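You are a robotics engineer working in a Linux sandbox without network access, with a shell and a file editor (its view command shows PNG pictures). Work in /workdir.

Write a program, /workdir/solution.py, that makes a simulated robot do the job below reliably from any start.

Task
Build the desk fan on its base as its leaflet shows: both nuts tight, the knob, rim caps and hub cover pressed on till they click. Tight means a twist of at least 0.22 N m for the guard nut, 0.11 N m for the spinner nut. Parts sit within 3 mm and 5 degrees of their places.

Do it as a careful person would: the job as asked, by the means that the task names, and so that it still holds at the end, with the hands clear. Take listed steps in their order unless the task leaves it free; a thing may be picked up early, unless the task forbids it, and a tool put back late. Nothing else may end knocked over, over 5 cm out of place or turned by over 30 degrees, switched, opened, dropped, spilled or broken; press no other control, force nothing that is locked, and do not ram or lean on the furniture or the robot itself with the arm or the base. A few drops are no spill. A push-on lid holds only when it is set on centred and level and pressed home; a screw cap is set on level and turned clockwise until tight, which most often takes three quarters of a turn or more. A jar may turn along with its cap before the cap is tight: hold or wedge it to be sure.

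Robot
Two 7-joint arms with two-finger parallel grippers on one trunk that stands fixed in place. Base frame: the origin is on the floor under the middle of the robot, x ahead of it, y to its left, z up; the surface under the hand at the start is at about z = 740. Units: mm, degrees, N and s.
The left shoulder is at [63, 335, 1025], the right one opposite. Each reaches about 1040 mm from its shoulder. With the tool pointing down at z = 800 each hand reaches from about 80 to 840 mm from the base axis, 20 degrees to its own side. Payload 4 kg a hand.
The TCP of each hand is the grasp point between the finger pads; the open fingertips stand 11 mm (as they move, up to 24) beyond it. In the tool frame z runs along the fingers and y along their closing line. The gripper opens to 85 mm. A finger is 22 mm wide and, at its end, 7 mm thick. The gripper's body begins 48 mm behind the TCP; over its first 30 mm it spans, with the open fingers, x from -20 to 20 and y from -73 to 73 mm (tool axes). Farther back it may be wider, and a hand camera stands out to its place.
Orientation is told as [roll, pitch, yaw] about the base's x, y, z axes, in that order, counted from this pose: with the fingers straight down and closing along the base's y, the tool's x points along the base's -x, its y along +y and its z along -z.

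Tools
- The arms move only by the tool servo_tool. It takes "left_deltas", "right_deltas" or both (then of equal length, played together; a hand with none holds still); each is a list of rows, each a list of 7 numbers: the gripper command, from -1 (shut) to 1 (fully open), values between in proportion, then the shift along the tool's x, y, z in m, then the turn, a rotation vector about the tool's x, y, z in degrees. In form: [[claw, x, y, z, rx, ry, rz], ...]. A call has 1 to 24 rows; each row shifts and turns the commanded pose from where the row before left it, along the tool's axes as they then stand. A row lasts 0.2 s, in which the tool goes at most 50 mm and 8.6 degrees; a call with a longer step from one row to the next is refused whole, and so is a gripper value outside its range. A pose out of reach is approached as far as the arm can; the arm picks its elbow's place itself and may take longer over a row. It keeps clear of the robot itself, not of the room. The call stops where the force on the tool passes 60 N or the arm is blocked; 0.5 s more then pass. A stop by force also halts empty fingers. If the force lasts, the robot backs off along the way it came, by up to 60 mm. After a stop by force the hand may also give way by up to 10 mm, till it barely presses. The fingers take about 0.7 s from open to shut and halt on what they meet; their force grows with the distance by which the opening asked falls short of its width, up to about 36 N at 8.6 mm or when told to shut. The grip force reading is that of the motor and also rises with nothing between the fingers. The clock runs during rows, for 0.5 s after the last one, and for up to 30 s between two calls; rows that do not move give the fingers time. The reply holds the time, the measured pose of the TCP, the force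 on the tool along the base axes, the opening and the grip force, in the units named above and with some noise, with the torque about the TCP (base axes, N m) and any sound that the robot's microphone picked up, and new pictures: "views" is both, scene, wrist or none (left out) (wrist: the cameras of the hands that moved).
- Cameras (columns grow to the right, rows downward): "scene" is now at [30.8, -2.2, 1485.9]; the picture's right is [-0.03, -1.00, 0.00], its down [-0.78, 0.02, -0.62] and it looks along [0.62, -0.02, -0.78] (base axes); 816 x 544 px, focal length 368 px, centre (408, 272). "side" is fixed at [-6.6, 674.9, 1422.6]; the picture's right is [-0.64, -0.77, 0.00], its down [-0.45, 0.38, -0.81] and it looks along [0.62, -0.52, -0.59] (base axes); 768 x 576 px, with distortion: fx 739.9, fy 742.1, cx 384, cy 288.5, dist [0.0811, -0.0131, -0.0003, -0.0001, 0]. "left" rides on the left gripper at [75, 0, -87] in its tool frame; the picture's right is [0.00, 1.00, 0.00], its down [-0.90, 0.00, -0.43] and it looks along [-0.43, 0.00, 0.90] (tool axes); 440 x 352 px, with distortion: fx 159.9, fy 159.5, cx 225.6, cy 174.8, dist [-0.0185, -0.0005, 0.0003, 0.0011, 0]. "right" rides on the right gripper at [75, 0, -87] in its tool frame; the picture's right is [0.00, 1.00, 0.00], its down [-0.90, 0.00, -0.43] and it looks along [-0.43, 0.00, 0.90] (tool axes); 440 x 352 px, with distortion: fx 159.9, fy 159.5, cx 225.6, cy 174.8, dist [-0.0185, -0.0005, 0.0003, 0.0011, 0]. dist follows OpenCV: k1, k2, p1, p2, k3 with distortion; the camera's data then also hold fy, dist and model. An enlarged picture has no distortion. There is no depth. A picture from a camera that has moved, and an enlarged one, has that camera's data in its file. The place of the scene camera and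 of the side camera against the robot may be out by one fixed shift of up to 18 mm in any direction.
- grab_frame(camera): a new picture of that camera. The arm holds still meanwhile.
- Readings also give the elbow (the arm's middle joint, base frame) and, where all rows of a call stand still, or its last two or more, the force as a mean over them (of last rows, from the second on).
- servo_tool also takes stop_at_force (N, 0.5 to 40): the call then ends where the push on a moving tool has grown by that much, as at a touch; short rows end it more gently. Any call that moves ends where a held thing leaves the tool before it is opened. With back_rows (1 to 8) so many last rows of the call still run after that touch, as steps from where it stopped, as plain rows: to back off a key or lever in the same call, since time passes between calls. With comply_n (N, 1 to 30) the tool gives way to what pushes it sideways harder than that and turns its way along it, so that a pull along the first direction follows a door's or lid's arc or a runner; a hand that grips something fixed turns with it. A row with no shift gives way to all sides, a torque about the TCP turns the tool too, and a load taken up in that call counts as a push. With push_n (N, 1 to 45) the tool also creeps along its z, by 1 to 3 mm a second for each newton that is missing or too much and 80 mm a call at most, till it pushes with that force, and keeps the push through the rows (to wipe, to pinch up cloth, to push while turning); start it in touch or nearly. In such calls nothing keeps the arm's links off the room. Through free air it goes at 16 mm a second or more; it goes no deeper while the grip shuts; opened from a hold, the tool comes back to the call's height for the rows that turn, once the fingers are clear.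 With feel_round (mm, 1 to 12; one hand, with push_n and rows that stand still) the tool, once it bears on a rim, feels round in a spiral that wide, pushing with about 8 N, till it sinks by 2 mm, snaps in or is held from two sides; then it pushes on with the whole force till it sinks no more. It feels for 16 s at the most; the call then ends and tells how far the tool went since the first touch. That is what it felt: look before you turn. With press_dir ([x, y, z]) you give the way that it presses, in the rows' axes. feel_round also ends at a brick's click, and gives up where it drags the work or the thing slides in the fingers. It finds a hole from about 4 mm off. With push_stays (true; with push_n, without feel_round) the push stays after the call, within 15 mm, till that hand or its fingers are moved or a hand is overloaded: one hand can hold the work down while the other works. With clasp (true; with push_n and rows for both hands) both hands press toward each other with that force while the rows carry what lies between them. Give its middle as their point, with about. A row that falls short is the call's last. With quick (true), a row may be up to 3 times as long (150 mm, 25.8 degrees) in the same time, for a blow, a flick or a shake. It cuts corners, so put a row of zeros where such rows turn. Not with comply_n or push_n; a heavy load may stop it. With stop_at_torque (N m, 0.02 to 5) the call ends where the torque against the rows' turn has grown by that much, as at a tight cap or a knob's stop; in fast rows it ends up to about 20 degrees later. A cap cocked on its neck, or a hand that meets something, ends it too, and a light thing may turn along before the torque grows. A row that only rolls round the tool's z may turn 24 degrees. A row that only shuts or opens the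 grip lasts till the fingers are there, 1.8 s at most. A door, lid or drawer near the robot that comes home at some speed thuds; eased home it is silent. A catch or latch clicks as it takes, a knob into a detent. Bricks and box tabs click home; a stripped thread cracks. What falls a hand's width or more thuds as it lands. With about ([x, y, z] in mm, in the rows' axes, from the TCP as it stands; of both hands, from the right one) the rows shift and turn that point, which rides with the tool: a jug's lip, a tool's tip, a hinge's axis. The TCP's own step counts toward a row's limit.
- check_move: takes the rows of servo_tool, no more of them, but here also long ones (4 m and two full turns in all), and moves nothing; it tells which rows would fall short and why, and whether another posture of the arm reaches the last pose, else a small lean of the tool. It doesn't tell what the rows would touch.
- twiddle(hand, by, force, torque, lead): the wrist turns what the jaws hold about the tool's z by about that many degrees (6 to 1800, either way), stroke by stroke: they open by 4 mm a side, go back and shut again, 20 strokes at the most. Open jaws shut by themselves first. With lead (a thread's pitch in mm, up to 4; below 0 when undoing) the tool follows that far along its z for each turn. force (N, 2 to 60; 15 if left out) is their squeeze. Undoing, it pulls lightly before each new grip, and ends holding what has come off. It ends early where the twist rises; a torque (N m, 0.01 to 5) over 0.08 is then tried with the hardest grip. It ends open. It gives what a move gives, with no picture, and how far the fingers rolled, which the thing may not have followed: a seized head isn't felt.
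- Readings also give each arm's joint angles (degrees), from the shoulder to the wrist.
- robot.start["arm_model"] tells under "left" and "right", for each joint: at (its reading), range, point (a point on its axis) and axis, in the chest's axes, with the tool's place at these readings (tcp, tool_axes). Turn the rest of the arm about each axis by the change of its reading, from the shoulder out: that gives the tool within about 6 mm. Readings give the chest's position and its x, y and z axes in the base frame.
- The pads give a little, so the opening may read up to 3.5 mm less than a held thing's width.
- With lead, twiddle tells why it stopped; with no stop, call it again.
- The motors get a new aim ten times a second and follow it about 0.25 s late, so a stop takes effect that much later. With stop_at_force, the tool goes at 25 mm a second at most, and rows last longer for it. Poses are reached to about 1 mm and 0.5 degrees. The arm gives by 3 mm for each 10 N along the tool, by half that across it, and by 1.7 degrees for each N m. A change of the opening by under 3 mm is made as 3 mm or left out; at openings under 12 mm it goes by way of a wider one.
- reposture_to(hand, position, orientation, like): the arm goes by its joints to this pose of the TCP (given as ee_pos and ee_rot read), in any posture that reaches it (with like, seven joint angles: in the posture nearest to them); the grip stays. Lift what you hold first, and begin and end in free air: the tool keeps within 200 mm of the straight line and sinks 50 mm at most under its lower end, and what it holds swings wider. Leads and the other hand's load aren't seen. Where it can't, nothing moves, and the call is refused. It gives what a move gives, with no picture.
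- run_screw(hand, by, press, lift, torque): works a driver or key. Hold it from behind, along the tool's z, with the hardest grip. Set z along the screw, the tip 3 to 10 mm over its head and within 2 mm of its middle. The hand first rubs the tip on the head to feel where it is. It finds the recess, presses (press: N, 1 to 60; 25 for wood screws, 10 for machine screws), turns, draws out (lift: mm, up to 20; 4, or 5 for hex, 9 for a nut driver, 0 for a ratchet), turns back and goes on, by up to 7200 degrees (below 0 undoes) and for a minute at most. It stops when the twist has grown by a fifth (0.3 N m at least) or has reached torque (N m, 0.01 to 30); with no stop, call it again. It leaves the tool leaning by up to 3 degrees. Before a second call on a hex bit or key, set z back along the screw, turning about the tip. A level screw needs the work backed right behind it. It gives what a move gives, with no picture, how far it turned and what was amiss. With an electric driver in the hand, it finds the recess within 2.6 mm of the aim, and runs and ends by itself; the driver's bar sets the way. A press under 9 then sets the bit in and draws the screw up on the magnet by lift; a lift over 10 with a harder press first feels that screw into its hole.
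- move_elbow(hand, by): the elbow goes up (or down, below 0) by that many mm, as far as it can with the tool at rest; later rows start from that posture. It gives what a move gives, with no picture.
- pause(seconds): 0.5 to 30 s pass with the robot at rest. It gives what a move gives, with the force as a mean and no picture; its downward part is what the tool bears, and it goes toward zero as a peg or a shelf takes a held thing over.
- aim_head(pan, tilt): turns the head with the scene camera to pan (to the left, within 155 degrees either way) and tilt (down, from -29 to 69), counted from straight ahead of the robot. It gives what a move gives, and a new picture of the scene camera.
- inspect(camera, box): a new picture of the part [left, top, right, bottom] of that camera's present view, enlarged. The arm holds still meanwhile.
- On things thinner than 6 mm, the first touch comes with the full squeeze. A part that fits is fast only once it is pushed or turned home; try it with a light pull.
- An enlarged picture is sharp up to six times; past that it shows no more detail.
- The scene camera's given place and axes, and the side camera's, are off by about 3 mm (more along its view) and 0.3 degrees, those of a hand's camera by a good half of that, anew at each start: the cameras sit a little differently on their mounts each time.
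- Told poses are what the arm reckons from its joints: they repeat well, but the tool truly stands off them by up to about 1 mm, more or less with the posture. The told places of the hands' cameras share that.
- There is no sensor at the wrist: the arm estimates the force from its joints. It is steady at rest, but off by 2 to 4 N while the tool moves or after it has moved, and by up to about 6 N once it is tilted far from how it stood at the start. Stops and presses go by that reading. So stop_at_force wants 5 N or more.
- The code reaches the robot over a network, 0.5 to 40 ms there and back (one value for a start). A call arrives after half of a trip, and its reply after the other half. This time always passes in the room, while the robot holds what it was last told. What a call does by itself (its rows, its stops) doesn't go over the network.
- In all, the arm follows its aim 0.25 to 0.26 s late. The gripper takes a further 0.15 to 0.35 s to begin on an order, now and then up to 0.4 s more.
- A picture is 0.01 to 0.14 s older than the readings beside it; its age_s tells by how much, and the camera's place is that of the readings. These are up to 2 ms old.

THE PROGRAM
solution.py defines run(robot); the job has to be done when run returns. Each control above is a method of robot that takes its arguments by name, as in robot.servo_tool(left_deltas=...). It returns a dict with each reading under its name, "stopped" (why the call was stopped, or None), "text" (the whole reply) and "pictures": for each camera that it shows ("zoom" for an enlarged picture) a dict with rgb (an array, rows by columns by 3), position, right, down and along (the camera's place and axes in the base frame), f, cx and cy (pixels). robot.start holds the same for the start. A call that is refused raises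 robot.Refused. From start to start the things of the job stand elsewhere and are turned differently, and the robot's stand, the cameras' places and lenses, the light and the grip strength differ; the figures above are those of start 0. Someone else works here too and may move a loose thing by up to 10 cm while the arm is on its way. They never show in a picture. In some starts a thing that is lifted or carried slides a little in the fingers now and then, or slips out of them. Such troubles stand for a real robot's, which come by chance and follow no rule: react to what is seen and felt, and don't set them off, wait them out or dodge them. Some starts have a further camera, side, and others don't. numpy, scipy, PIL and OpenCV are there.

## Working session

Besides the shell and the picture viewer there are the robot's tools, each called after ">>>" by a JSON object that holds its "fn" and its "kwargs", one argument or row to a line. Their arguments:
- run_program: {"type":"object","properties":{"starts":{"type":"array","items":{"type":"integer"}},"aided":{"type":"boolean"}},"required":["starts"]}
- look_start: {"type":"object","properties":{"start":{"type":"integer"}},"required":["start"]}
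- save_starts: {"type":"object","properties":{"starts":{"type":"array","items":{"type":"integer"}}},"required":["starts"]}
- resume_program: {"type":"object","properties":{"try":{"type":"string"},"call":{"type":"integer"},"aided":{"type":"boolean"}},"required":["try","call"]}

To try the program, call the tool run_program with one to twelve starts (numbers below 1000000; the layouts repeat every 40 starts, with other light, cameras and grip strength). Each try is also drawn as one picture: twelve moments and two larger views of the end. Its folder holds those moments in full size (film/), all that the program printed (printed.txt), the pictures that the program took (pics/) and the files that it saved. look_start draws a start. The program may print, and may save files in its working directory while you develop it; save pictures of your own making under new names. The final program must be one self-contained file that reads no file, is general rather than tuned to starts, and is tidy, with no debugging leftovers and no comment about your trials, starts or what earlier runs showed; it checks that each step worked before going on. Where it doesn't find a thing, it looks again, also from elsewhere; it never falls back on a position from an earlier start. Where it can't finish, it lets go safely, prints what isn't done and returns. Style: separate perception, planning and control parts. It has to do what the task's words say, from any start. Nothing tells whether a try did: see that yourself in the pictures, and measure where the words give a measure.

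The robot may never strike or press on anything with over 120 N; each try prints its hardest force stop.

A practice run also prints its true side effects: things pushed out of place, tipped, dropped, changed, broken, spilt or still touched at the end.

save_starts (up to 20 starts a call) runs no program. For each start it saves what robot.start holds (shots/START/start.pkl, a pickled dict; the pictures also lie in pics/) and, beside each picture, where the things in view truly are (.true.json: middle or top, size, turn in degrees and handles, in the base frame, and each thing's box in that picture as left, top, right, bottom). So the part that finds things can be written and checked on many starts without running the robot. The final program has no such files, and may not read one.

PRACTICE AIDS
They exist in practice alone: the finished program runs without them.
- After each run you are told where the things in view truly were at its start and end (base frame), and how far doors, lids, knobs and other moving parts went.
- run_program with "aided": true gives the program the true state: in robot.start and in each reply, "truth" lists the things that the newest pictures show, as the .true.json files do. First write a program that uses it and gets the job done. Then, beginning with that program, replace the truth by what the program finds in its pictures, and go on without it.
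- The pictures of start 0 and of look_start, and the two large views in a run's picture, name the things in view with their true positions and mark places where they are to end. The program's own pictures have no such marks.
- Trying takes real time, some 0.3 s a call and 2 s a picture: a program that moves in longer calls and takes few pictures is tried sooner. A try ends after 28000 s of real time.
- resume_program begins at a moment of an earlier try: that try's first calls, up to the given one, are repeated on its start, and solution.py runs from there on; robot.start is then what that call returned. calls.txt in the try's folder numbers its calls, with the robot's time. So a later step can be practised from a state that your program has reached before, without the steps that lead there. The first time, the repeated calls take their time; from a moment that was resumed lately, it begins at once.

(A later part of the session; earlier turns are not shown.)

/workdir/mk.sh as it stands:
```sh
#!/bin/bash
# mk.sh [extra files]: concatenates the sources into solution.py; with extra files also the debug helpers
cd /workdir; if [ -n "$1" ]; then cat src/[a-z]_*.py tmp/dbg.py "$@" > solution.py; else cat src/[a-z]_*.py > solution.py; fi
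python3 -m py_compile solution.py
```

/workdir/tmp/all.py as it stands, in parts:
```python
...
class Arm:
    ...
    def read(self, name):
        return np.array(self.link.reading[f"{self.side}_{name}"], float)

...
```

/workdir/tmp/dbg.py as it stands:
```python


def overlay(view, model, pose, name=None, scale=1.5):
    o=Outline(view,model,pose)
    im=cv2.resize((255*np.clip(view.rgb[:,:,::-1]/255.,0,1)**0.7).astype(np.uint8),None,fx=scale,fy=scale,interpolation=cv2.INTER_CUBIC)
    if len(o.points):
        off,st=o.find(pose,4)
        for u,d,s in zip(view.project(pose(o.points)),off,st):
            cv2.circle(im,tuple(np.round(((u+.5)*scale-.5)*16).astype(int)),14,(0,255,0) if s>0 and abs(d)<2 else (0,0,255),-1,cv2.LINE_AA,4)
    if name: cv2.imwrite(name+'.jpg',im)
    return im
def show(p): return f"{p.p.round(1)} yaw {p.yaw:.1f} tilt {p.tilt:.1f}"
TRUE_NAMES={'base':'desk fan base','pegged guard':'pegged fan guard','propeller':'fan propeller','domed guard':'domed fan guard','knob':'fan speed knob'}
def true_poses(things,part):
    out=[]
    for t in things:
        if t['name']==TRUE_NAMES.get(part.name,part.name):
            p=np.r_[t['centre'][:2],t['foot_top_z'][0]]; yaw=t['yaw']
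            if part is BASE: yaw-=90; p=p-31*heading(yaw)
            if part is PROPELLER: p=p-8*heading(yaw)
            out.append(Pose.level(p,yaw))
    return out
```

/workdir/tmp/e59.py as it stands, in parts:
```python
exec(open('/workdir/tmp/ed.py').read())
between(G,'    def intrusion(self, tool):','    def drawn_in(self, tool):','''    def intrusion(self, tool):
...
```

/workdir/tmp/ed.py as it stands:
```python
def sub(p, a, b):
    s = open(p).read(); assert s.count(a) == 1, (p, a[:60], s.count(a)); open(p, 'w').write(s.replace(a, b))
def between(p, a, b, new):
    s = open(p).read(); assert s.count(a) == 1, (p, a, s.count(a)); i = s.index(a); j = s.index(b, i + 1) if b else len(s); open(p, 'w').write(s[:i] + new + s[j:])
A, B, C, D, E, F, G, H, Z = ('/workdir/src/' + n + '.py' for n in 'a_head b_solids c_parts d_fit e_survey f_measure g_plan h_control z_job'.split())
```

```bash
cd /workdir; cat src/f_measure.py; cat src/d_fit.py
```

```text
# ============================================================================
# Perception, measuring: where a part stands, how it is held, how it is seated
# ============================================================================

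LEVEL = (4, 4, 0.05, 0.02, 0.02, 4)
SLIDING = (4, 4, 0.05, 0.02, 0.02, 0.02)
SINKING = (0.05, 0.05, 4, 0.02, 0.02, 0.02)
UPRIGHT = (4, 4, 4, 0.02, 0.02, 0.02)
FREE = (4, 4, 4, 5, 5, 4)
ROCKING = (10, 10, 10, 10, 10, 0.02)
ENOUGH = 0.48                                    # of an outline, to take a part as found
SURELY = 0.6                                     # of it, to take a part as fitted
PLAINLY = 0.75                                   # of it, to try no other pose
CLEARLY = 0.08                                   # more of it, to prefer a less likely pose
SOCKET_DARK = 0.2


def turns_of(part, within):
    """The turns to try for a part whose yaw is known within so many degrees."""
    within = min(within, part.period / 2)
    return np.linspace(-within, within, 2 * int(np.ceil(within / 4)) + 1)


def locate(view, model, pose, reach, turns=(0.0,), spread=LEVEL):
    """A level model within reach of a pose, and the share of its outline that is found."""
    pose = slide_to_fit(view, model, pose, reach, turns)
    if reach > 12:
        pose = slide_to_fit(view, model, pose, reach / 5, (-2, 0, 2) if len(turns) > 1 else turns)
    return fit_pose([view], model, pose, spread)


def locate_base(view, pose):
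    """The bare base, turned any way, near a spot."""
    model = Model.of(BASE)
    pose = slide_to_fit(view, model, pose, 8, range(0, 360, 5))
    return max((locate(view, model, Pose.level(pose.p, pose.yaw + turned), 8, turns_of(BASE, 8))
                for turned in (0, 180)), key=lambda fit: fit[1])


def locate_turned(view, model, pose):
    """A model that may have turned any way about its own upright axis."""
    def score(yaw):
        turned = Pose.level(pose.p, yaw)
        outline = Outline(view, model, turned, spacing=8)
        if not len(outline.points):
            return 0.0
        offsets, strength = outline.find(turned, 5)
        return (strength * (np.abs(offsets) < 4)).mean()

    yaw = max(pose.yaw + np.arange(0, 360, 3), key=score)
    unturned, support = fit_pose([view], model, pose, LEVEL)
    return max((unturned, support + CLEARLY),
               *(locate(view, model, Pose.level(pose.p, yaw + quarter), 3, (-2, -1, 0, 1, 2))
                 for quarter in range(0, 360, 90)), key=lambda fit: fit[1])


def hue_share(view, part, pose):
    """How much of the ring by which a part is spotted has the part's hue."""
    tone, z, inner, outer, _, _ = part.marks[0]
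    ring = _ring(1, 0.1)[0] * (inner + outer) / 2 + UP * z
    _, blue, green, _ = colours_at(view, pose(ring)[None])
    return float(hue(tone, blue, green).mean())


def socket_darkness(view, plug, end):
    """How much darker a plug's end face is inside its socket's edge than outside, as a log.

    It is taken at both ends of the face's level diameter, which a slanting view leaves whole.
    """
    arcs = np.array([[heading(side + a) for a in range(-18, 19, 6)] for side in (90, -90)])
    inner, outer = (view.sample(view.cues, view.project(end(arcs * radius)))[..., 0]
                    for radius in (plug.socket - 1.5, plug.socket + 1.5))
    return float(np.log((outer + 6) / (inner + 6)).mean(1).min())


def locate_leaning(view, model, pose, radius):
    """A small round part near a level pose that leans on something with one side."""
    fits = []
    for angle, direction in itertools.product((12, 24), range(0, 360, 45)):
        foot = pose.p + UP * radius * np.sin(np.radians(angle))
        start = slide_to_fit(view, model, Pose(foot, turn(heading(direction) * angle)), 10)
        fits.append(fit_pose([view], model, start, (4, 4, 1, 5, 5, 0.02)))
    return max(fits, key=lambda fit: fit[1])


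def locate_askew(view, part, pose, near):
    """A big part near a pose that may lean on other things, or lie on top of them.

    Among so many poses some fit by chance, so a fit that is not sure counts as none.
    """
    model, sight = Model.of(part, near), view.pose.p - pose.p
    leans = [np.zeros(3)] + [heading(direction) * 18 for direction in range(0, 360, 60)]
    fits = []
    for lift, lean in itertools.product((-28, -14, 0, 14, 28), leans):
        start = Pose(pose.p + sight * lift / sight[2], turn(lean) @ turn(UP * pose.yaw))
        start, _ = fit_pose([view], model, slide_to_fit(view, model, start, 24), ROCKING, 4)
        if start.p[2] > TABLE_Z - 8:
            fits.append(fit_pose([view], model, start, ROCKING))
    fits = [locate(view, model, start, 5, turns_of(part, 45), FREE)
            for start, _ in sorted(fits, key=lambda fit: -fit[1])[:3]]
    fits = [fit for fit in fits if min(fit[1], hue_share(view, part, fit[0])) > SURELY]
    return max([(pose, 0.0)] + fits, key=lambda fit: fit[1])


def locate_blades(view, hub):
    """The propeller's stance, and its pose with the turn and lean that only its blades show."""
    edge, middle = np.linspace(BLADE[:-1], BLADE[1:], 4).reshape(-1, 3), BLADE.mean(0)
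    yaws = np.arange(-60, 300, 2)
    bands = [np.array([Pose.level((0, 0, 0), yaw)(middle + scale * (edge - middle))
                       for yaw in yaws]) for scale in (0.93, 1.07)]
    leans = [np.zeros(3)] + [heading(way) * a for a in (6, 12, 18) for way in range(0, 360, 30)]
    top, fits = Pose(UP * PROPELLER.height), []
    for (stance, z), lean in itertools.product(BLADE_HEIGHTS.items(), leans):
        pose = hub @ top @ Pose(R=turn(lean)) @ top.inverse()
        inside, outside = (hue(AZURE, *colours_at(view, pose(band + UP * z))[1:3])
                           for band in bands)
        match = (inside - outside).mean(1).reshape(3, -1).mean(0) - np.linalg.norm(lean) / 150
        fits.append((stance, pose @ Pose(R=turn(UP * yaws[match.argmax()])), match.max()))
    return max(fits, key=lambda fit: fit[2])


def locate_big(view, part, pose, near):
    """A guard or the propeller near a pose: the stance that it has, its pose, its support."""
    found, support = locate(view, Model.of(part, near), pose, 18, turns_of(part, 45))
    if support < PLAINLY or pose.p[2] > TRAY_Z + 1:
        found, support = locate_askew(view, part, pose, near)
    if part is PROPELLER:
        stance, found, match = locate_blades(view, found)
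        return stance, found, min(support, 1.5 * match)
    fits = [(part, found, support)]
    if support < PLAINLY and part.inverted:
        fits.append((part.inverted, *locate_askew(view, part.inverted, pose, near)))
    return max(fits, key=lambda fit: fit[2])


def locate_loose(view, part, pose, near):
    """A part near a pose on its ground: the part in the stance that it has, its pose, its support.

    A lying plug keeps the way round that it had, unless one of its ends is in plain sight.
    """
    if part.is_big:
        return locate_big(view, part.upright, pose, near)
    plug = part.upright
    model = Model.of(plug, near)
    standing, support = locate(view, model, pose, 18)
    lying, lying_support = pose, 0.0
    if plug.socket:
        lying, lying_support = locate(view, Model.of(plug.lying, near), pose, 18, range(-90, 90, 6))
    if max(support, lying_support) < SURELY and pose.tilt < 1:
        leaning, leaning_support = locate_leaning(view, model, standing, plug.radius)
        if leaning_support > SURELY + CLEARLY:
            standing, support = leaning, leaning_support
    if lying_support < support + CLEARLY:
        top = standing @ Pose(UP * plug.height)
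        inverted = plug.socket and socket_darkness(view, plug, top) > SOCKET_DARK
        return plug.inverted if inverted else plug, standing, support
    for way in (lying, lying @ Pose(R=turn(UP * 180))):
        end = way @ Pose((plug.height / 2, 0, plug.radius), turn([0, 90, 0]))
        if unit(view.pose.p - end.p) @ end.R[:, 2] > 0.25:
            is_open = any(socket_darkness(view, plug, end @ Pose(UP * out)) > SOCKET_DARK
                          for out in (-1.25, -0.5, 0.25))
            return plug.lying, way @ Pose(R=turn(UP * (0 if is_open else 180))), lying_support
    return plug.lying, lying, lying_support


def locate_held(view, part, pose, near):
    """A part in the fingers. It counts as slid along them only where that shows clearly."""
    model = Model.of(part, near)
    firm, support = locate(view, model, pose, 8, turns_of(part, 8))
    slid, slid_support = fit_pose([view], model, firm, FREE if part.period else UPRIGHT)
    moved = np.abs(part.bounds(slid, 0) - part.bounds(firm, 0))[:, 2].max()
    gain = slid_support - support - (CLEARLY if part.period else 0)
    if moved > 2.1 and moved * (1 + 8 * gain) > 2.4:
        return slid, slid_support
    return firm, support


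def locate_seated(view, part, low, high, near):
    """A part on its seat, between two poses.

    A round part's outline is like those of the parts under it, so its hue has to show as well.
    """
    model = Model.of(part, near)
    if part.period:
        pose, _ = locate(view, model, low, 5, turns_of(part, 6))
        pose, support = fit_pose([view], model, pose, FREE)
        if support > SURELY:
            return pose, support
        return locate_askew(view, part, low.shifted(UP * 20), near)
    starts = [low.shifted(UP * dz) for dz in np.arange(0, high.p[2] - low.p[2] + 1.5, 1.5)]
    pose, _ = max((fit_pose([view], model, start, SINKING) for start in starts),
                  key=lambda fit: fit[1])
    pose, support = max((fit_pose([view], model, pose, SLIDING, slack) for slack in (2.0, 3.5)),
                        key=lambda fit: fit[1])
    return pose, min(support, hue_share(view, part, pose))


# ============================================================================
# Perception, fine: fitting a part's outline to the edges in pictures
# ============================================================================

BLUENESS = np.array([0, 0, 1, 1, -1, 0, 0])      # sign of blue minus red, by tone


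def camera_pose(picture):
    u, _, vt = np.linalg.svd(np.stack([picture[k] for k in ("right", "down", "along")], 1))
    return Pose(picture["position"], u @ vt)


class View:
    """An undistorted picture, its camera, and the robot's own parts that stand in it."""

    def __init__(self, picture, mount, gains, screens=()):
        self.picture, self.screens = picture, list(screens)
        self.told = camera_pose(picture)
        self.pose = self.told @ mount
        self.f = picture["f"]
        self.centre = np.array([picture["cx"], picture["cy"]]) - 0.5
        self.rgb = cv2.GaussianBlur(picture["rgb"].astype(np.float32), (0, 0), 0.8)
        self.rgb *= np.float32(gains)
        self.size = np.array(self.rgb.shape[1::-1])
        self.cues = np.dstack([self.rgb.mean(2), self.rgb[..., 2] - self.rgb[..., 0]])

    def project(self, points):
        local = (points - self.pose.p) @ self.pose.R
        return local[..., :2] / np.maximum(local[..., 2:], 1.0) * self.f + self.centre

    def rays(self, pixels):
        flat = (pixels - self.centre) / self.f
        return unit(np.c_[flat, np.ones(len(flat))] @ self.pose.R.T)

    def shows(self, pixels, margin=0):
        return ((pixels >= margin) & (pixels < self.size - 1 - margin)).all(-1)

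    def mm_per_pixel(self, point):
        return max((point - self.pose.p) @ self.pose.R[:, 2], 30.0) / self.f

    def sample(self, image, pixels):
        pixels = pixels.astype(np.float32)
        return cv2.remap(image, pixels[..., 0], pixels[..., 1], cv2.INTER_LINEAR,
                         borderMode=cv2.BORDER_REPLICATE)


class Model:
    """Parts that move as one, as (part, place in the model). Other parts may hide some of it:
    those near it, and those that may be on it and would move with it."""

    def __init__(self, members, near=(), maybe=()):
        self.members, self.near, self.maybe = list(members), list(near), list(maybe)

    @staticmethod
    def of(part, near=()):
        return Model([(part, Pose())], near)


def _visible_edges(view, solids, pose, screens, spacing):
    """Outline points that stand out in a view, their normals in it, and the sign of each step."""
    scale = view.mm_per_pixel(pose.p)
    eye = pose.inverse()(view.pose.p)
    points, outward = [], []
    for solid in solids:
        if solid.sharp:
            for p, along, out, rounding in solid.outline(eye, scale * spacing):
                across = unit(np.cross(along, p - eye))
                across *= np.where((across * out).sum(1) < 0, -1, 1)[:, None]
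                points.append(p + rounding * across)
                outward.append(across)
    points, outward = np.concatenate(points), np.concatenate(outward)
    pixels = view.project(pose(points))
    inside = view.shows(pixels, 3)
    points, outward, pixels = points[inside], outward[inside], pixels[inside]
    normals = unit(view.project(pose(points + 0.1 * outward)) - pixels)

    sides = np.r_[pixels - 1.5 * normals, pixels + max(1.5, 0.7 / scale) * normals]
    depths, tones = first_hit(view.pose.p, view.rays(sides), [(solids, pose)] + screens)
    inner_depth, outer_depth = depths.reshape(2, -1) - np.linalg.norm(points - eye, axis=1)
    inner, outer = tones.reshape(2, -1)
    seen = (np.abs(inner_depth) < 8) & (outer_depth > -2) & (inner != HAND) & (outer != HAND)
    stands_out = (outer_depth > 4) & ((inner != NAVY) | (outer != NAVY))
    keep = seen & ((inner != outer) | stands_out)
    return points[keep], normals[keep], np.sign(BLUENESS[outer] - BLUENESS[inner])[keep]


class Outline:
    """The edge points of a model that a view should show."""

    def __init__(self, view, model, pose, spacing=4.0):
        placed = [(part, pose @ local) for part, local in model.members + model.maybe] + model.near
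        pieces = []
        for index, (part, local) in enumerate(model.members):
            screens = [(other.cover, at) for k, (other, at) in enumerate(placed) if k != index]
            points, normals, sign = _visible_edges(
                view, part.solids, pose @ local, screens + view.screens, spacing)
            pieces.append((local(points), normals, sign))
        self.view = view
        self.points, self.normals, self.sign = map(np.concatenate, zip(*pieces))

    def steps(self, spots, width):
        """The steps in brightness and in blueness across each edge at these pixels."""
        across = width * self.normals[:, None]
        outer = self.view.sample(self.view.cues, spots + across)
        inner = self.view.sample(self.view.cues, spots - across)
        sign = self.sign[:, None]
        change = outer - inner
        step = np.where(sign != 0, sign * change[..., 1], 0.8 * np.abs(change[..., 0]))
        return step, (outer[..., 0] + inner[..., 0]) / 2 + 20

    def find(self, pose, reach):
        """Offsets to the nearest strong edges along the normals, and their strengths."""
        offsets = np.arange(-reach, reach + 0.01, 0.5)
        pixels = self.view.project(pose(self.points))
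        step, level = self.steps(pixels[:, None] + offsets[:, None] * self.normals[:, None], 1.2)
        contrast = step / level.mean(1, keepdims=True)
        best = (contrast * (1 - 0.4 * (offsets / reach) ** 2)).argmax(1)
        best = np.clip(best, 1, len(offsets) - 2)
        a, b, c = (contrast[np.arange(len(best)), best + k] for k in (-1, 0, 1))
        found = (b > 0.045) & (b >= a - 0.02) & (b >= c - 0.02)
        fraction = np.clip(0.5 * (a - c) / np.minimum(a - 2 * b + c, -1e-6), -1, 1)
        return offsets[best] + 0.5 * fraction, np.where(found, np.minimum(b / 0.2, 1), 0)

    def slopes(self, pose):
        """How each edge moves along its normal, in pixels, as its point moves in the room."""
        view = self.view
        local = (pose(self.points) - view.pose.p) @ view.pose.R
        flat = local[:, :2] / local[:, 2:]
        slope = np.c_[self.normals, -(self.normals * flat).sum(1)] * view.f / local[:, 2:]
        return slope @ view.pose.R.T

    def evidence(self, pose, reach):
        """Offsets and weights of the edges; a view counts as about 30 free points."""
        offsets, strength = self.find(pose, reach)
        weights = strength / (1 + (offsets / (0.4 * reach)) ** 2) ** 2
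        return offsets, weights * min(1.0, 30 / max(weights.sum(), 1e-6)) / 0.5 ** 2


def slide_to_fit(view, model, pose, reach, turns=(0.0,)):
    """The best of many level shifts of up to reach, and of the given turns, of a pose."""
    scale = view.mm_per_pixel(pose.p)
    pitch = max(min(2.5 * scale, 2.0), reach / 12)
    steps = pitch * np.arange(-12, 13)
    shifts = np.array([(x, y, 0) for x in steps for y in steps if np.hypot(x, y) <= reach + pitch])
    best_score, best = -1.0, pose
    for angle in turns:
        turned = Pose(pose.p, pose.R @ turn(UP * angle))
        outline = Outline(view, model, turned, spacing=8)
        if len(outline.points) >= 8:
            spots = view.project(turned(outline.points)[:, None] + shifts)
            step, level = outline.steps(spots, max(2.0, 0.7 * pitch / scale))
            scores = np.clip(step / level / 0.4, -0.5, 1).mean(0)
            if scores.max() > best_score:
                best_score, best = scores.max(), turned.shifted(shifts[scores.argmax()])
    return best


def fit_pose(views, model, pose, spread, slack=2.0):
    """Refines a pose; also gives the share of the outline that is found within slack pixels.

    spread: how far the pose may be off in x, y, z and about these axes.
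    """
    start, stiffness = pose, 1 / np.square(spread)
    for index, reach in enumerate(slack * np.array([3.5, 2.5, 2, 1.5, 1.25, 1.25])):
        if index % 2 == 0:
            outlines = [Outline(view, model, pose) for view in views]
            outlines = [outline for outline in outlines if len(outline.points) >= 8]
        if not outlines:
            return start, 0.0
        moved = np.r_[pose.p - start.p, rotvec_of(pose.R @ start.R.T)]
        matrix, vector = np.diag(stiffness), -stiffness * moved
        for outline in outlines:
            offsets, weights = outline.evidence(pose, reach)
            slope = outline.slopes(pose)
            rows = np.c_[slope, np.radians(np.cross(outline.points @ pose.R.T, slope))]
            matrix += rows.T @ (rows * weights[:, None])
            vector += rows.T @ (weights * offsets)
        pose = pose.nudged(np.linalg.solve(matrix, vector))
    offsets, strength = np.concatenate([o.find(pose, 2 * slack) for o in outlines], axis=1)
    return pose, float(((np.abs(offsets) < slack) & (strength > 0)).mean())


def fit_mount(views, model, pose, reaches=(9, 7, 5, 4, 3, 2.5, 2.5)):
    """How a hand's camera truly sits, from views of one upright thing from several sides."""
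    stiffness = 1 / np.square([50, 50, 0.1, 0.02, 0.02, 10, 1.5, 1.5, 2.0, 0.15, 0.15, 0.15])
    start, mount = pose, np.zeros(6)
    for reach in reaches:
        moved = np.r_[pose.p - start.p, rotvec_of(pose.R @ start.R.T), mount]
        matrix, vector = np.diag(stiffness), -stiffness * moved
        for view in views:
            view.pose = view.told @ Pose().nudged(mount)
            outline = Outline(view, model, pose)
            if not len(outline.points):
                continue
            offsets, weights = outline.evidence(pose, reach)
            slope, points = outline.slopes(pose), pose(outline.points)
            rows = np.c_[slope, np.radians(np.cross(points - pose.p, slope)), -slope @ view.told.R,
                         -np.radians(np.cross(points - view.pose.p, slope)) @ view.told.R]
            matrix += 0.1 * rows.T @ (rows * weights[:, None])
            vector += 0.1 * rows.T @ (weights * offsets)
        step = np.linalg.solve(matrix, vector)
        pose, mount = pose.nudged(step[:6]), mount + step[6:]
    return Pose().nudged(mount), pose
```

```bash
cd /workdir; grep -h "locate_held_hub" runs/0{40,45,46,51}_start*/trace.txt | awk '{for(i=1;i<=NF;i++) if($i=="s") printf "%s ", $(i+1)}'; echo; grep -h "locate_held" runs/0{40,45,46,51}_start*/trace.txt | awk '{n=$0; sub(/.*locate_held_/,"",n); sub(/ .*/,"",n); for(i=1;i<=NF;i++) if($i=="s") print n, $(i+1)}' | sort -k1,1 -k2,2n | awk '{a[$1]=a[$1]" "$2; c[$1]++} END{for(k in a) print k, c[k], substr(a[k],1,80)}'
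```

```text
0.94 0.90 0.92 0.88 0.77 0.90 0.72 0.92 0.89 0.96 0.88 0.93 0.92 0.92 0.91 0.92 0.89 0.85 0.92 0.89 0.96 0.96 0.85 0.94 0.76 0.90 0.86 0.96 0.95 0.77 0.91 0.90 0.90 0.91 0.90 0.90 0.91 0.87 0.88 0.96 0.94 0.85 0.50 0.52 0.93 
domed_guard 46  0.72 0.74 0.74 0.74 0.74 0.75 0.75 0.75 0.75 0.75 0.76 0.76 0.76 0.76 0.76 0.76
hub_cover 45  0.50 0.52 0.72 0.76 0.77 0.77 0.85 0.85 0.85 0.86 0.87 0.88 0.88 0.88 0.89 0.89
guard_nut 46  0.72 0.73 0.74 0.74 0.74 0.74 0.74 0.75 0.75 0.75 0.75 0.75 0.75 0.75 0.75 0.75
propeller 44  0.69 0.70 0.70 0.71 0.73 0.74 0.75 0.76 0.76 0.77 0.77 0.78 0.78 0.78 0.78 0.81
rim_cap 185  0.55 0.58 0.58 0.58 0.72 0.73 0.74 0.74 0.78 0.82 0.83 0.85 0.88 0.89 0.90 0.90
knob 46  0.69 0.71 0.80 0.84 0.89 0.89 0.91 0.91 0.92 0.92 0.93 0.93 0.94 0.94 0.95 0.95
spinner_nut 46  0.69 0.74 0.79 0.87 0.94 0.94 0.94 0.95 0.95 0.95 0.95 0.95 0.95 0.96 0.96 0.97
pegged_guard 46  0.84 0.84 0.85 0.85 0.86 0.87 0.88 0.89 0.91 0.91 0.91 0.92 0.92 0.94 0.94 0.94
```

```bash
cd /workdir; for f in runs/0{40,43,45,46,51}_start*/trace.txt; do grep -A1 "locate_held" $f | paste - - - 2>/dev/null >/dev/null; awk -v f=$f '/locate_held/{l=$0; s=1; for(i=1;i<=NF;i++) if($i=="s") s=$(i+1); getline n; if (s<0.66) print f, "\n  ", substr(l,1,200), "\n  ", n}' $f; done
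```

```text
runs/051_start260/trace.txt 
   [ 667.0 #293]    o063_locate_held_rim_cap [500.3 -25.6 913.8] yaw -142.3 tilt 0.1 s 0.58 moved [-0.9  2.  -0. ]  cpu 0.0 
   [ 667.0 #293]       free [-0.2 -0.2 -0.8] tilt 3.0 s 0.59
runs/051_start260/trace.txt 
   [ 705.7 #319]    o068_locate_held_rim_cap [379.5 -14.8 913.5] yaw 129.8 tilt 0.2 s 0.58 moved [ 1.7  1.7 -0. ]  cpu 0.0 
   [ 705.7 #319]       free [ 1.1 -1.8  4.9] tilt 10.2 s 0.86
runs/051_start260/trace.txt 
   [ 744.8 #344]    o073_locate_held_rim_cap [ 360.2 -148.6  913.8] yaw 37.3 tilt 0.0 s 0.58 moved [ 1.6 -1.8  0. ]  cpu 0.0 
   [ 744.8 #344]       free [-0.   0.1 -0.7] tilt 4.7 s 0.71
runs/051_start260/trace.txt 
   [ 788.3 #372]    o078_locate_held_rim_cap [ 491.2 -156.8  914.5] yaw 126.8 tilt 0.3 s 0.55 moved [1.8 1.7 0. ]  cpu 0.0 
   [ 788.3 #372]       free [-0.2 -0.  -0.9] tilt 5.7 s 0.63
runs/051_start268/trace.txt 
   [ 782.4 #386]    o082_locate_held_hub_cover [430.   46.3 945.3] yaw -128.7 tilt 0.3 s 0.50 moved [ 0.4  1.3 -0. ]  cpu 0.0 
   [ 782.4 #386]       free [-0.9 -1.1 -1.5] tilt 0.3 s 0.89
runs/051_start277/trace.txt 
   [ 858.6 #422]    o092_locate_held_hub_cover [474.2 -50.  944.7] yaw -141.9 tilt 0.3 s 0.52 moved [ 0.8  2.1 -0. ]  cpu 0.0 
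   [ 858.6 #422]       free [-1.2 -1.  -1.7] tilt 0.8 s 0.87
```

```bash
cd /workdir; python3 - <<'E'
exec(open('tmp/ed.py').read())
sub(F,"""        return slid, slid_support
    return firm, support
""","""        return slid, slid_support
    return firm, max(support, slid_support)
""")
E
grep -n "max(support, slid" src/f_measure.py; sed -n 42,229p runs/067_start353/trace.txt | cut -c1-200 | grep -v "locate_base"
```

```text
177:    return firm, max(support, slid_support)
[ 902.6 #62] >>> RECOVERED
[ 908.4 #64] take right rim cap
[ 912.1 #66]    o008_locate_loose_rim_cap [618.  140.5 744. ] yaw 160.3 tilt 0.0 s 1.00 moved [-2.   0.5 -0. ] err [-2.   0.5 -0. ] cpu 0.2
[ 916.6 #69]    o009_locate_loose_rim_cap [618.7 140.9 744. ] yaw 157.2 tilt 0.0 s 0.94 moved [ 0.7  0.4 -0. ] err [-1.3  0.9 -0. ] cpu 0.2
[ 921.9 #71]    lowered right touch False at [ 0.  -0.1 -0.4] F [-0.7  0.3 -1.3] foot 
[ 923.0 #72]    gripped [617.4 139.7 771.4] [   0.     4.1 -139.9] w 14.8 wrist -6 grasp [-0.2 -0.  27.5]
[ 939.8 #77]    lowered right touch False at [ 0.1 -0.4 -0.2] F [-0.2 -2.3 -0.8] foot [444.5 -88.4  43.2]
[ 949.3 #81] survey
[ 950.3 #84]    loose [('hub cover', [814.0, -242.0])]
[ 950.3 #84]    true  [('rim cap', [438.0, -97.0, 775.0], 89), ('rim cap', [547.0, 19.0, 890.0], 0), ('rim cap', [548.0, -108.0, 890.0], 0), ('rim cap', [421.0, -109.0, 890.0], 0)]
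[ 950.3 #84] search 
[ 950.3 #84] search 
[ 955.0 #86]    look_for None
[ 955.0 #86]    look_for right [ 483.6  -44.8 1013.5] None
[ 959.5 #88]    look_for None
[ 959.5 #88]    look_for right [ 484.4  -45.5 1014.8] None
[ 967.4 #91]    look_for None
[ 967.4 #91]    look_for right [ 484.3  -44.9 1015.3] None
[ 976.1 #95]    o011_locate_loose_rim_cap_lying [438.  -97.2 768.2] yaw 79.6 tilt 0.0 s 0.98 moved [-0.  -1.2 -0. ] err [-0.  -0.2  3.2] TRUETILT 89 yaw 88.6 cpu 0.2
[ 976.1 #95]    look_for ('rim cap lying', array([438. , -97.2, 768.2]))
[ 976.1 #95]    look_for right [ 343.8  -45.6 1014.9] ('rim cap lying', '[438.  -97.2 768.2] yaw 79.6 tilt 0.0')
[ 976.1 #95] >>> found rim cap lying at [46. 52. 28.] sheltered True
[ 976.1 #95] draw_out rim cap
[ 986.7 #98]    o012_locate_loose_rim_cap [436.3 -98.1 768.2] yaw 79.1 tilt 0.0 s 1.00 moved [-1.7 -0.9 -0. ] err [-1.7 -1.1  3.2] TRUETILT 89 cpu 0.2
[ 994.6 #101]    lowered right touch False at [-0.3 -0.2  0. ] F [ 1.3  0.6 -0.3] foot 
[ 999.4 #104] set_down right
[1021.6 #109]    servo_tool right touch  | p [ 390.2 -230.6  764.1] F [-2.9  1.4  1. ] w 14.8
[1021.6 #109]    lowered right touch True at [-0.5  0.3  5.8] F [-2.9  1.4  1. ] foot [ 399.6 -239.8   -0.1]
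[1024.2 #111]    set down as rim cap [ 400. -240.  740.] [ -0.6  58.3 135.2] [ -86.  -63. -131.  130.   42.   21. -146.]
[1024.2 #111] take right rim cap 
[1030.2 #114]    o013_locate_loose_rim_cap_lying [ 399.4 -239.1  740. ] yaw 43.2 tilt 0.0 s 0.69 moved [-0.6  0.9  0. ] err [-1.6  0.9  3. ] TRUETILT 90 yaw -0.8 cpu 0.2
[1038.9 #116]    right_elbow right [ 397.3 -241.9 1090.2] [  3.   6. -13.  93.   1.  82.  -0.]
[1043.7 #119]    o014_locate_loose_rim_cap_lying [ 400.6 -239.3  740. ] yaw -45.2 tilt 0.0 s 1.00 moved [ 1.1 -0.2 -0. ] err [-0.4  0.7  3. ] TRUETILT 90 yaw -89.2 cpu 0.2
[1052.2 #123]    o015_locate_loose_rim_cap_lying [ 401.2 -240.4  740. ] yaw -45.6 tilt 0.0 s 0.99 moved [ 0.7 -1.2 -0. ] err [ 0.2 -0.4  3. ] TRUETILT 90 yaw -89.6 cpu 0.2
[1057.6 #125]    lowered right touch False at [-0.1  0.1 -0. ] F [-1.4 -0.1 -2. ] foot 
[1059.0 #126]    gripped [ 397.3 -236.3  767. ] [  0.2  -0.1 -45.8] w 14.8 wrist 94 grasp [-5.7 -0.2 27.1]
[1061.1 #127] set_down right
[1075.6 #131]    servo_tool right touch  | p [ 604.  -242.9  765.4] F [ 1.5 -0.8  1.4] w 14.8
[1075.6 #131]    lowered right touch True at [0.2 0.  7.8] F [ 1.5 -0.8  1.4] foot [ 627.2 -238.7   10.9]
[1078.2 #133]    set down as rim cap [ 620. -240.  744.] [   0.8   70.2 -169.6] [  8.  65.   0. 138.   1. -93.   1.]
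[1078.2 #133] take right rim cap 
[1082.4 #135]    o016_locate_loose_rim_cap [ 616.3 -239.   744. ] yaw -173.6 tilt 0.0 s 0.90 moved [-3.7  1.  -0. ] err [-0.7  2.  -0. ] cpu 0.2
[1086.0 #137]    o017_locate_loose_rim_cap [ 616.9 -239.2  744. ] yaw -173.2 tilt 0.0 s 0.98 moved [ 0.6 -0.2 -0. ] err [-0.1  1.8 -0. ] cpu 0.2
[1091.2 #139]    lowered right touch False at [-0.   0.3  0.1] F [-0.7  0.2 -0.7] foot 
[1092.4 #140]    gripped [ 612.4 -239.4  771.2] [   0.    -0.4 -173.5] w 14.8 wrist -3 grasp [ 4.7  0.  27.2]
[1094.3 #141] set_down right
[1104.8 #144]    servo_tool right touch  | p [ 615.8 -241.2  771.2] F [-2.1  1.9 -2.7] w 14.8
[1104.8 #144]    lowered right touch True at [ 0.2 -0.4  6. ] F [-2.1  1.9 -2.7] foot [ 620.3 -240.5    4. ]
[1107.4 #146]    set down as rim cap [ 620. -240.  744.] [   0.    -0.3 -170.4] [ 8. 48. -1. 78.  1. 54. -0.]
[1107.4 #146] >>> RECOVERED
[1113.0 #148] take left rim cap
[1117.3 #150]    o018_locate_loose_rim_cap [ 623.4 -239.9  744. ] yaw -170.2 tilt 0.0 s 1.00 moved [ 3.4  0.1 -0. ] err [ 2.4  0.1 -0. ] cpu 0.2
[1121.8 #153]    o019_locate_loose_rim_cap [ 623.  -239.9  744. ] yaw -171.8 tilt 0.0 s 0.99 moved [-0.4  0.1 -0. ] err [ 2.   0.1 -0. ] cpu 0.2
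[1127.0 #155]    lowered left touch False at [ 0.3 -0.4  0.2] F [-1.6 -0.6  0.8] foot 
[1128.3 #156]    gripped [ 618.9 -235.1  773.6] [ -0.2  16.  129.4] w 14.8 wrist -2 grasp [-2.1 -0.  30.2]
[1145.1 #161]    lowered left touch False at [-0.4 -0.4 -0.3] F [-1.1  1.5  4.5] foot [521.8  -8.9  40.6]
[1155.4 #165] survey
[1156.4 #168]    loose [('hub cover', [814.0, -242.0])]
[1156.4 #168]    true  [('rim cap', [530.0, 1.0, 775.0], 90), ('rim cap', [547.0, 19.0, 890.0], 0), ('rim cap', [548.0, -108.0, 890.0], 0), ('rim cap', [421.0, -109.0, 890.0], 0)]
[1156.4 #168] search 
[1156.4 #168] search 
[1160.9 #170]    look_for None
[1160.9 #170]    look_for right [ 483.5  -44.4 1013.5] None
[1165.4 #172]    look_for None
[1165.4 #172]    look_for right [ 483.9  -44.4 1014.7] None
[1173.2 #175]    look_for None
[1173.2 #175]    look_for right [ 484.1  -44.3 1014.8] None
[1182.1 #178]    look_for None
[1182.1 #178]    look_for right [ 343.5  -45.8 1014.7] None
[1191.0 #181]    look_for None
[1191.0 #181]    look_for right [ 485.1 -184.7 1015.6] None
[1195.1 #184]    o021_locate_loose_rim_cap_lying [528.7   2.  768.2] yaw 64.8 tilt 0.0 s 1.00 moved [-1.3 -0.  -0. ] err [-1.3  1.   2.2] TRUETILT 90 yaw -89.2 cpu 0.1
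[1195.1 #184]    look_for ('rim cap lying', array([528.7,   2. , 768.2]))
[1195.1 #184]    look_for right [ 623.6  -44.3 1015.1] ('rim cap lying', '[528.7   2.  768.2] yaw 64.8 tilt 0.0')
[1195.1 #184] >>> found rim cap lying at [-45. -47.  28.] sheltered True
[1195.1 #184] draw_out rim cap
[1210.6 #189]    o022_locate_loose_rim_cap [531.6  -2.  768.2] yaw 64.9 tilt 0.0 s 0.93 moved [ 2.9 -4.   0. ] err [ 1.6 -3.   2.2] TRUETILT 90 cpu 0.2
[1218.4 #192]    lowered left touch False at [-0.8  0.  -0.1] F [-0.4  2.4  2.2] foot 
[1222.9 #195] set_down left
[1239.2 #200]    servo_tool left touch  | p [608.  124.2 768. ] F [-2.5 -1.3  2.7] w 14.8
[1239.2 #200]    lowered left touch True at [-0.2 -0.3  5.6] F [-2.5 -1.3  2.7] foot [619.9 119.5   3.7]
[1241.8 #202]    set down as rim cap [620. 120. 744.] [ -0.5  58.2 158.4] [-12.  64. -45. 129. -15. -64.  45.]
[1241.8 #202] take left rim cap 
[1246.5 #204]    o023_locate_loose_rim_cap_lying [619.2 124.2 744. ] yaw 158.7 tilt 0.0 s 1.00 moved [-0.8  4.2 -0. ] err [ 2.2  2.2 -0. ] TRUETILT 90 yaw 89.7 cpu 0.2
[1250.2 #206]    o024_locate_loose_rim_cap_lying [619.2 124.3 744. ] yaw -21.1 tilt 0.0 s 0.97 moved [ 0.   0.2 -0. ] err [ 2.2  2.3 -0. ] TRUETILT 90 yaw 89.9 cpu 0.2
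[1251.5 #208]    o025_locate_loose_rim_cap_lying [618.9 124.4 744. ] yaw -21.2 tilt 0.0 s 0.99 moved [-0.4  0.1 -0. ] err [ 1.9  2.4 -0. ] TRUETILT 90 yaw 89.8 cpu 0.2
[1256.8 #210]    lowered left touch False at [-0.5 -0.3 -0.6] F [0.5 1.6 1.8] foot 
[1258.5 #211]    gripped [624.  122.6 771.2] [ -0.1   0.  158.7] w 14.8 wrist -153 grasp [-5.4  0.2 27.2]
[1260.5 #212] set_down left
[1273.9 #216]    servo_tool left touch  | p [621.8 145.4 771.2] F [-0.4 -1.1  2. ] w 14.8
[1273.9 #216]    lowered left touch True at [0.2 0.2 6. ] F [-0.4 -1.1  2. ] foot [620.2 140.2   4. ]
[1276.5 #218]    set down as rim cap lying [620. 140. 744.] [   0.     0.  -109.1] [   3.   55.  -32.   71. -151.  -62.   72.]
[1276.5 #218] take left rim cap 
[1284.0 #221]    o026_locate_loose_rim_cap_lying [622.1 139.3 744. ] yaw -19.8 tilt 0.0 s 0.87 moved [ 2.1 -0.7 -0. ] err [ 3.1 -0.7  2. ] TRUETILT 90 yaw -0.8 cpu 0.2
[1295.9 #225]    o027_locate_loose_rim_cap_lying [620.7 141.8 744. ] yaw -108.8 tilt 0.0 s 0.96 moved [-1.4  2.4 -0. ] err [1.7 1.8 2. ] TRUETILT 90 yaw -89.8 cpu 0.2
[1304.3 #229]    o028_locate_loose_rim_cap_lying [617.8 141.4 744. ] yaw 71.1 tilt 0.0 s 0.98 moved [-2.9 -0.3 -0. ] err [-1.2  1.4  2. ] TRUETILT 90 yaw -89.9 cpu 0.2
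[1315.0 #233]    o029_locate_loose_rim_cap_lying [621.3 138.5 743.9] yaw 71.2 tilt 0.0 s 0.98 moved [ 3.5 -3.  -0. ] err [ 2.3 -1.5  1.9] TRUETILT 90 yaw -89.8 cpu 0.2
[1320.3 #235]    lowered left touch False at [ 0.  -0.1 -0.5] F [1.7 1.1 1.1] foot 
[1321.6 #236]    gripped [619.5 132.5 771.3] [-0.2 -0.2 71.1] w 14.8 wrist 109 grasp [-6.1  0.3 27.4]
[1323.5 #237] set_down left
[1342.1 #242]    servo_tool left touch  | p [603.6 145.4 766.9] F [-2.2 -3.3  4.3] w 14.8
[1342.1 #242]    lowered left touch True at [-0.8 -0.4  8.8] F [-2.2 -3.3  4.3] foot [625.9 137.3  11.9]
[1344.8 #244]    set down as rim cap [620. 140. 744.] [  0.2  70.3 161. ] [-24.  90. -58. 133.   3. -85.  67.]
[1344.8 #244] take left rim cap 
[1348.4 #246]    o030_locate_loose_rim_cap [617.5 143.1 744. ] yaw 163.9 tilt 0.0 s 0.94 moved [-2.5  3.1 -0. ] err [ 1.5  2.1 -0. ] cpu 0.1
[1352.0 #248]    o031_locate_loose_rim_cap [617.3 143.4 744. ] yaw 162.4 tilt 0.0 s 0.99 moved [-0.2  0.2 -0. ] err [ 1.3  2.4 -0. ] cpu 0.2
[1357.3 #250]    lowered left touch False at [ 0.6 -0.1 -0.1] F [1.2 1.4 1.5] foot 
[1358.6 #251]    gripped [613.6 144.5 771. ] [  0.1  -0.1 163.8] w 14.8 wrist -138 grasp [ 3.9 -0.  27. ]
[1360.5 #252] set_down left
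[1370.9 #255]    servo_tool left touch  | p [616.6 142.  771.1] F [ 1.  -0.1  1. ] w 14.8
[1370.9 #255]    lowered left touch True at [0.2 0.7 6.1] F [ 1.  -0.1  1. ] foot [620.2 140.8   4.1]
[1373.5 #257]    set down as rim cap [620. 140. 744.] [ -0.1  -0.2 160.9] [  -9.   70.  -72.   71. -115.  -81.  142.]
[1373.5 #257] >>> RECOVERED
[1373.5 #257] take left rim cap
[1376.6 #259]    o032_locate_loose_rim_cap [621.3 142.6 744. ] yaw 163.8 tilt 0.0 s 0.92 moved [ 1.3  2.6 -0. ] err [ 1.3  1.6 -0. ] cpu 0.2
[1380.2 #261]    o033_locate_loose_rim_cap [621.  142.7 744. ] yaw 163.0 tilt 0.0 s 0.99 moved [-0.3  0.1 -0. ] err [ 1.   1.7 -0. ] cpu 0.2
[1385.5 #263]    lowered left touch False at [ 0.3 -0.3 -0.3] F [0.3 2.  1.4] foot 
[1386.8 #264]    gripped [621.2 142.4 770.8] [ -0.1   0.  163.7] w 14.8 wrist -139 grasp [-0.2 -0.  26.8]
[1409.7 #270]    lowered left touch False at [ 0.1 -0.3 -0.2] F [-0.9  0.1  3.8] foot [453.4  28.2  15.4]
[1425.8 #277]    right_elbow left [ 400.5  479.8 1089.6] [ -69.   16.  -60.   88. -166.  -84.  166.]
[1425.8 #277] survey
[1426.9 #280]    loose [('hub cover', [814.0, -242.0]), ('rim cap', [450.0, 62.0])]
[1426.9 #280]    true  [('rim cap', [455.0, 59.0, 747.0], 180), ('rim cap', [547.0, 19.0, 890.0], 0), ('rim cap', [548.0, -108.0, 890.0], 0), ('rim cap', [421.0, -109.0, 890.0], 0)]
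[1426.9 #280] >>> found rim cap at [  33. -107.   -0.] sheltered False
[1426.9 #280] take left rim cap 
[1433.2 #282]    (move repeated) left [450.8  57.6 985. ] [ 0.1  0.4 -0.1] [  10.   31.  -41.   84. -159.  -72.   27.]
[1433.2 #283]    o035_locate_loose_rim_cap_inverted [452.7  58.7 740. ] yaw -0.5 tilt 0.0 s 0.96 moved [ 2.7 -3.3 -0. ] err [-2.3 -0.3 -0. ] TRUETILT 180 cpu 0.2
[1437.0 #285]    o036_locate_loose_rim_cap_inverted [452.7  59.2 740. ] yaw -0.5 tilt 0.0 s 1.00 moved [ 0.   0.5 -0. ] err [-2.3  0.2 -0. ] TRUETILT 180 cpu 0.2
[1442.3 #287]    lowered left touch False at [ 0.7 -0.4  0. ] F [0.9 1.  1.5] foot 
[1443.6 #288]    gripped [453.5  70.5 769.3] [ -0.3 -15.1 -90.4] w 14.8 wrist -37 grasp [-3.3 -0.  31.2]
[1445.5 #289] set_down left
[1460.0 #293]    servo_tool left touch  | p [600.6 127.4 765.1] F [-3.7 -1.9  3.4] w 14.8
[1460.0 #293]    lowered left touch True at [-0.  -0.   6.5] F [-3.7 -1.9  3.4] foot [627.  117.3  11.3]
[1462.7 #295]    set down as rim cap lying [620. 120. 744.] [ -0.4  70.  158.7] [-20.  86. -55. 132.   2. -85.  62.]
[1462.7 #295] take left rim cap 
[1467.8 #298]    o037_locate_loose_rim_cap_lying [621.8 124.6 744. ] yaw 158.4 tilt 0.0 s 1.00 moved [ 1.8  4.6 -0. ] err [1.8 1.6 1. ] TRUETILT 90 yaw 89.4 cpu 0.1
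[1471.5 #300]    o038_locate_loose_rim_cap_lying [621.9 124.3 744. ] yaw 158.6 tilt 0.0 s 0.96 moved [ 0.  -0.3 -0. ] err [1.9 1.3 1. ] TRUETILT 90 yaw 89.6 cpu 0.2
[1476.8 #302]    lowered left touch False at [ 0.1  0.5 -0.2] F [2.5 0.9 1.5] foot 
[1477.9 #303]    gripped [627.1 122.7 771.1] [  0.1   0.  158.5] w 14.8 wrist -147 grasp [-5.4  0.4 27.1]
[1479.8 #304] set_down left
[1491.5 #308]    servo_tool left touch  | p [604.8 146.  766.3] F [-2.3 -1.3  5.3] w 14.8
[1491.5 #308]    lowered left touch True at [0.4 0.1 8.9] F [-2.3 -1.3  5.3] foot [627.  137.8  12. ]
[1494.1 #310]    set down as rim cap [620. 140. 744.] [ -0.4  69.9 160.5] [-20.  82. -51. 133.   2. -86.  56.]
[1494.1 #310] take left rim cap 
[1498.3 #312]    o039_locate_loose_rim_cap [618.9 143.3 744. ] yaw 164.4 tilt 0.0 s 0.86 moved [-1.1  3.3 -0. ] err [ 1.9  2.3 -0. ] cpu 0.2
[1501.9 #314]    o040_locate_loose_rim_cap [618.7 143.4 744. ] yaw 166.4 tilt 0.0 s 0.99 moved [-0.2  0.1 -0. ] err [ 1.7  2.4 -0. ] cpu 0.2
[1507.2 #316]    lowered left touch False at [-0.1 -0.2 -0.5] F [-0.2  1.7  0.4] foot 
[1508.3 #317]    gripped [614.2 144.4 770.8] [  0.1   0.  164.7] w 14.8 wrist -142 grasp [ 4.6 -0.  26.8]
[1510.2 #318] set_down left
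[1520.5 #321]    servo_tool left touch  | p [615.8 141.7 770.9] F [1.5 0.7 2.6] w 14.8
[1520.5 #321]    lowered left touch True at [0.1 0.2 6.1] F [1.5 0.7 2.6] foot [620.  140.3   4.1]
[1523.1 #323]    set down as rim cap [620. 140. 744.] [ -0.1  -0.3 160.6] [  -6.   64.  -59.   71. -126.  -73.  148.]
[1523.1 #323] >>> RECOVERED
[1527.1 #325]    (move repeated) left [615.9 141.8 985. ] [ 0.2 -0.2 -0.6] [  -4.   54.  -65.   56. -133.  -93.  155.]
[1532.1 #328]    right_elbow left [ 399.8  479.5 1090.2] [ -61.   13.  -47.   88. -171.  -83.  171.]
[1532.1 #328] take right rim cap
[1536.9 #330]    (move repeated) right [581.8 107.7 985. ] [ 0.2 -0.2 -0.1] [ 36.  56. -14.  29.  12.  92.  -3.]
[1536.9 #331]    o041_locate_loose_rim_cap [617.4 141.  744. ] yaw 160.1 tilt 0.0 s 1.00 moved [-2.6  1.  -0. ] err [-1.6  1.  -0. ] cpu 0.1
[1541.3 #334]    o042_locate_loose_rim_cap [618.  141.4 744. ] yaw 156.8 tilt 0.0 s 0.91 moved [ 0.6  0.3 -0. ] err [-1.   1.4 -0. ] cpu 0.2
[1546.6 #336]    lowered right touch False at [-0.6 -0.2 -0.5] F [-0.7 -0.3 -3.1] foot 
[1547.9 #337]    gripped [616.3 140.3 772.1] [   0.1    4.  -139.8] w 14.8 wrist -4 grasp [ 0.   0.  28.2]
[1564.4 #342]    lowered right touch False at [ 0.3  0.2 -0.4] F [ 0.2 -0.9  1.7] foot [464.9 -92.   43. ]
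[1573.9 #346] survey
[1574.9 #349]    loose [('hub cover', [814.0, -242.0]), ('rim cap', [426.0, -224.0])]
[1574.9 #349]    true  [('rim cap', [432.0, -226.0, 747.0], 0), ('rim cap', [547.0, 19.0, 890.0], 0), ('rim cap', [548.0, -108.0, 890.0], 0), ('rim cap', [421.0, -109.0, 890.0], 0)]
[1574.9 #349] >>> found rim cap at [ 59. 179.  -0.] sheltered False
[1574.9 #349] take right rim cap 
[1579.2 #351]    o044_locate_loose_rim_cap [ 430.4 -225.   740. ] yaw 2.5 tilt 0.0 s 0.86 moved [ 4.4 -1.  -0. ] err [-1.6  1.  -0. ] cpu 0.2
[1582.8 #353]    o045_locate_loose_rim_cap [ 431.3 -224.5  740. ] yaw 7.8 tilt 0.0 s 0.97 moved [ 0.8  0.5 -0. ] err [-0.7  1.5 -0. ] cpu 0.2
[1588.4 #355]    lowered right touch False at [ 0.4 -0.1  0. ] F [-1.4  1.1 -1.1] foot 
[1589.5 #356]    gripped [ 427.3 -225.5  767.1] [   0.1    0.1 -167.7] w 14.8 wrist -10 grasp [ 4.  -0.  27.1]
[1591.6 #357] set_down right
[1602.8 #361]    servo_tool right touch  | p [ 395.8 -241.3  766.8] F [-0.7  1.  -0.1] w 14.8
[1602.8 #361]    lowered right touch True at [-0.3 -0.2  5.7] F [-0.7  1.  -0.1] foot [ 399.8 -240.2   -0.3]
[1605.5 #363]    set down as rim cap [ 400. -240.  740.] [   0.1    0.3 -164.5] [ 10.  28.  -6. 124.   6.  28.  -6.]
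[1605.5 #363] >>> RECOVERED
[1605.5 #363]    STATE 363
[1605.5 #363] take right rim cap 
[1607.4 #365]    o046_locate_loose_rim_cap [ 398.7 -238.9  740. ] yaw -169.0 tilt 0.0 s 0.90 moved [-1.3  1.1 -0. ] err [-1.3  1.1 -0. ] cpu 0.2
[1611.0 #367]    o047_locate_loose_rim_cap [ 399.5 -238.8  740. ] yaw -173.3 tilt 0.0 s 0.99 moved [ 0.8  0.1 -0. ] err [-0.5  1.2 -0. ] cpu 0.2
[1616.5 #369]    lowered right touch False at [ 0.5  0.2 -0.3] F [-0.5 -1.1 -2.3] foot 
[1617.8 #370]    gripped [ 395.6 -239.3  767.1] [  -0.2    0.1 -168.9] w 14.8 wrist -10 grasp [ 3.9  0.  27.1]
[1619.2 #371]    servo_tool right stopped in row 6 (right hand): the held thing left the tool; the commanded pose is now the  | p [ 395.5 -239.2  822.4] F [-2.6  0.4 -2. ] w 0.0
[1619.2 #371]    MOVE FAILED right [ 395.1 -239.7  840. ] [  0.4   0.5 -17.6] [ 10.  26.  -6. 123.   5.  30.  -9.] w 0.0
```

```bash
cd /workdir; cat tmp/inject.py tmp/salt.py
```

```text
# ---- emulated slips (development only)
_I = dict(rows=None, done=set(), rng=None, chance=0.3)
_take0 = Job.take
def _take(self, arm, thing, *a):
    _take0(self, arm, thing, *a)
    if _I['rng'] is None: _I['rng'] = np.random.default_rng(int(abs(self.link.robot.start['left_ee_pos'][0]) * 10) + SALT)
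    key = (len(self.steps), thing.part is BASE); _I['rows'] = None
    if key not in _I['done'] and thing.part is not BASE:
        _I['done'].add(key); u, n = _I['rng'].random(), int(_I['rng'].integers(4, 34))
        if u < (0.55 if thing.part.is_big else 0.15): _I['rows'] = n
Job.take = _take
_play1 = Arm.play
def _play2(self, rows, **o):
    if not self.held or _I['rows'] is None or o: return _play1(self, rows, **o)
    if len(rows) <= _I['rows']:
        _I['rows'] -= len(rows); return _play1(self, rows, **o)
    n, _I['rows'] = _I['rows'], None
    rows = [list(r) for r in rows[:n + 3]]
    for r in rows[n:]: r[0] = min(1.0, (self.held.width + 16) / 42.5 - 1)
    _play1(self, rows + [[rows[-1][0], 0, 0, 0, 0, 0, 0]] * 2 + self.still(2))
    print(f'DROPPED {self.held.name} at {self.pose.p.round()}')
    return 'the held thing left the tool (emulated)'
Arm.play = _play2
_wrap_method(Job, 'turn_over', lambda s, r, a, b: print('turned over', b.held.name))
SALT = 11
```

```bash
cd /workdir; echo "SALT = 23" > tmp/salt.py; sed -i 's/if u < (0.55 if thing.part.is_big else 0.15)/if u < (0.12 if thing.part.is_big else 0.35)/' tmp/inject.py; ./mk.sh tmp/trace.py tmp/inject.py tmp/salt.py
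```

```text
(no output)
```

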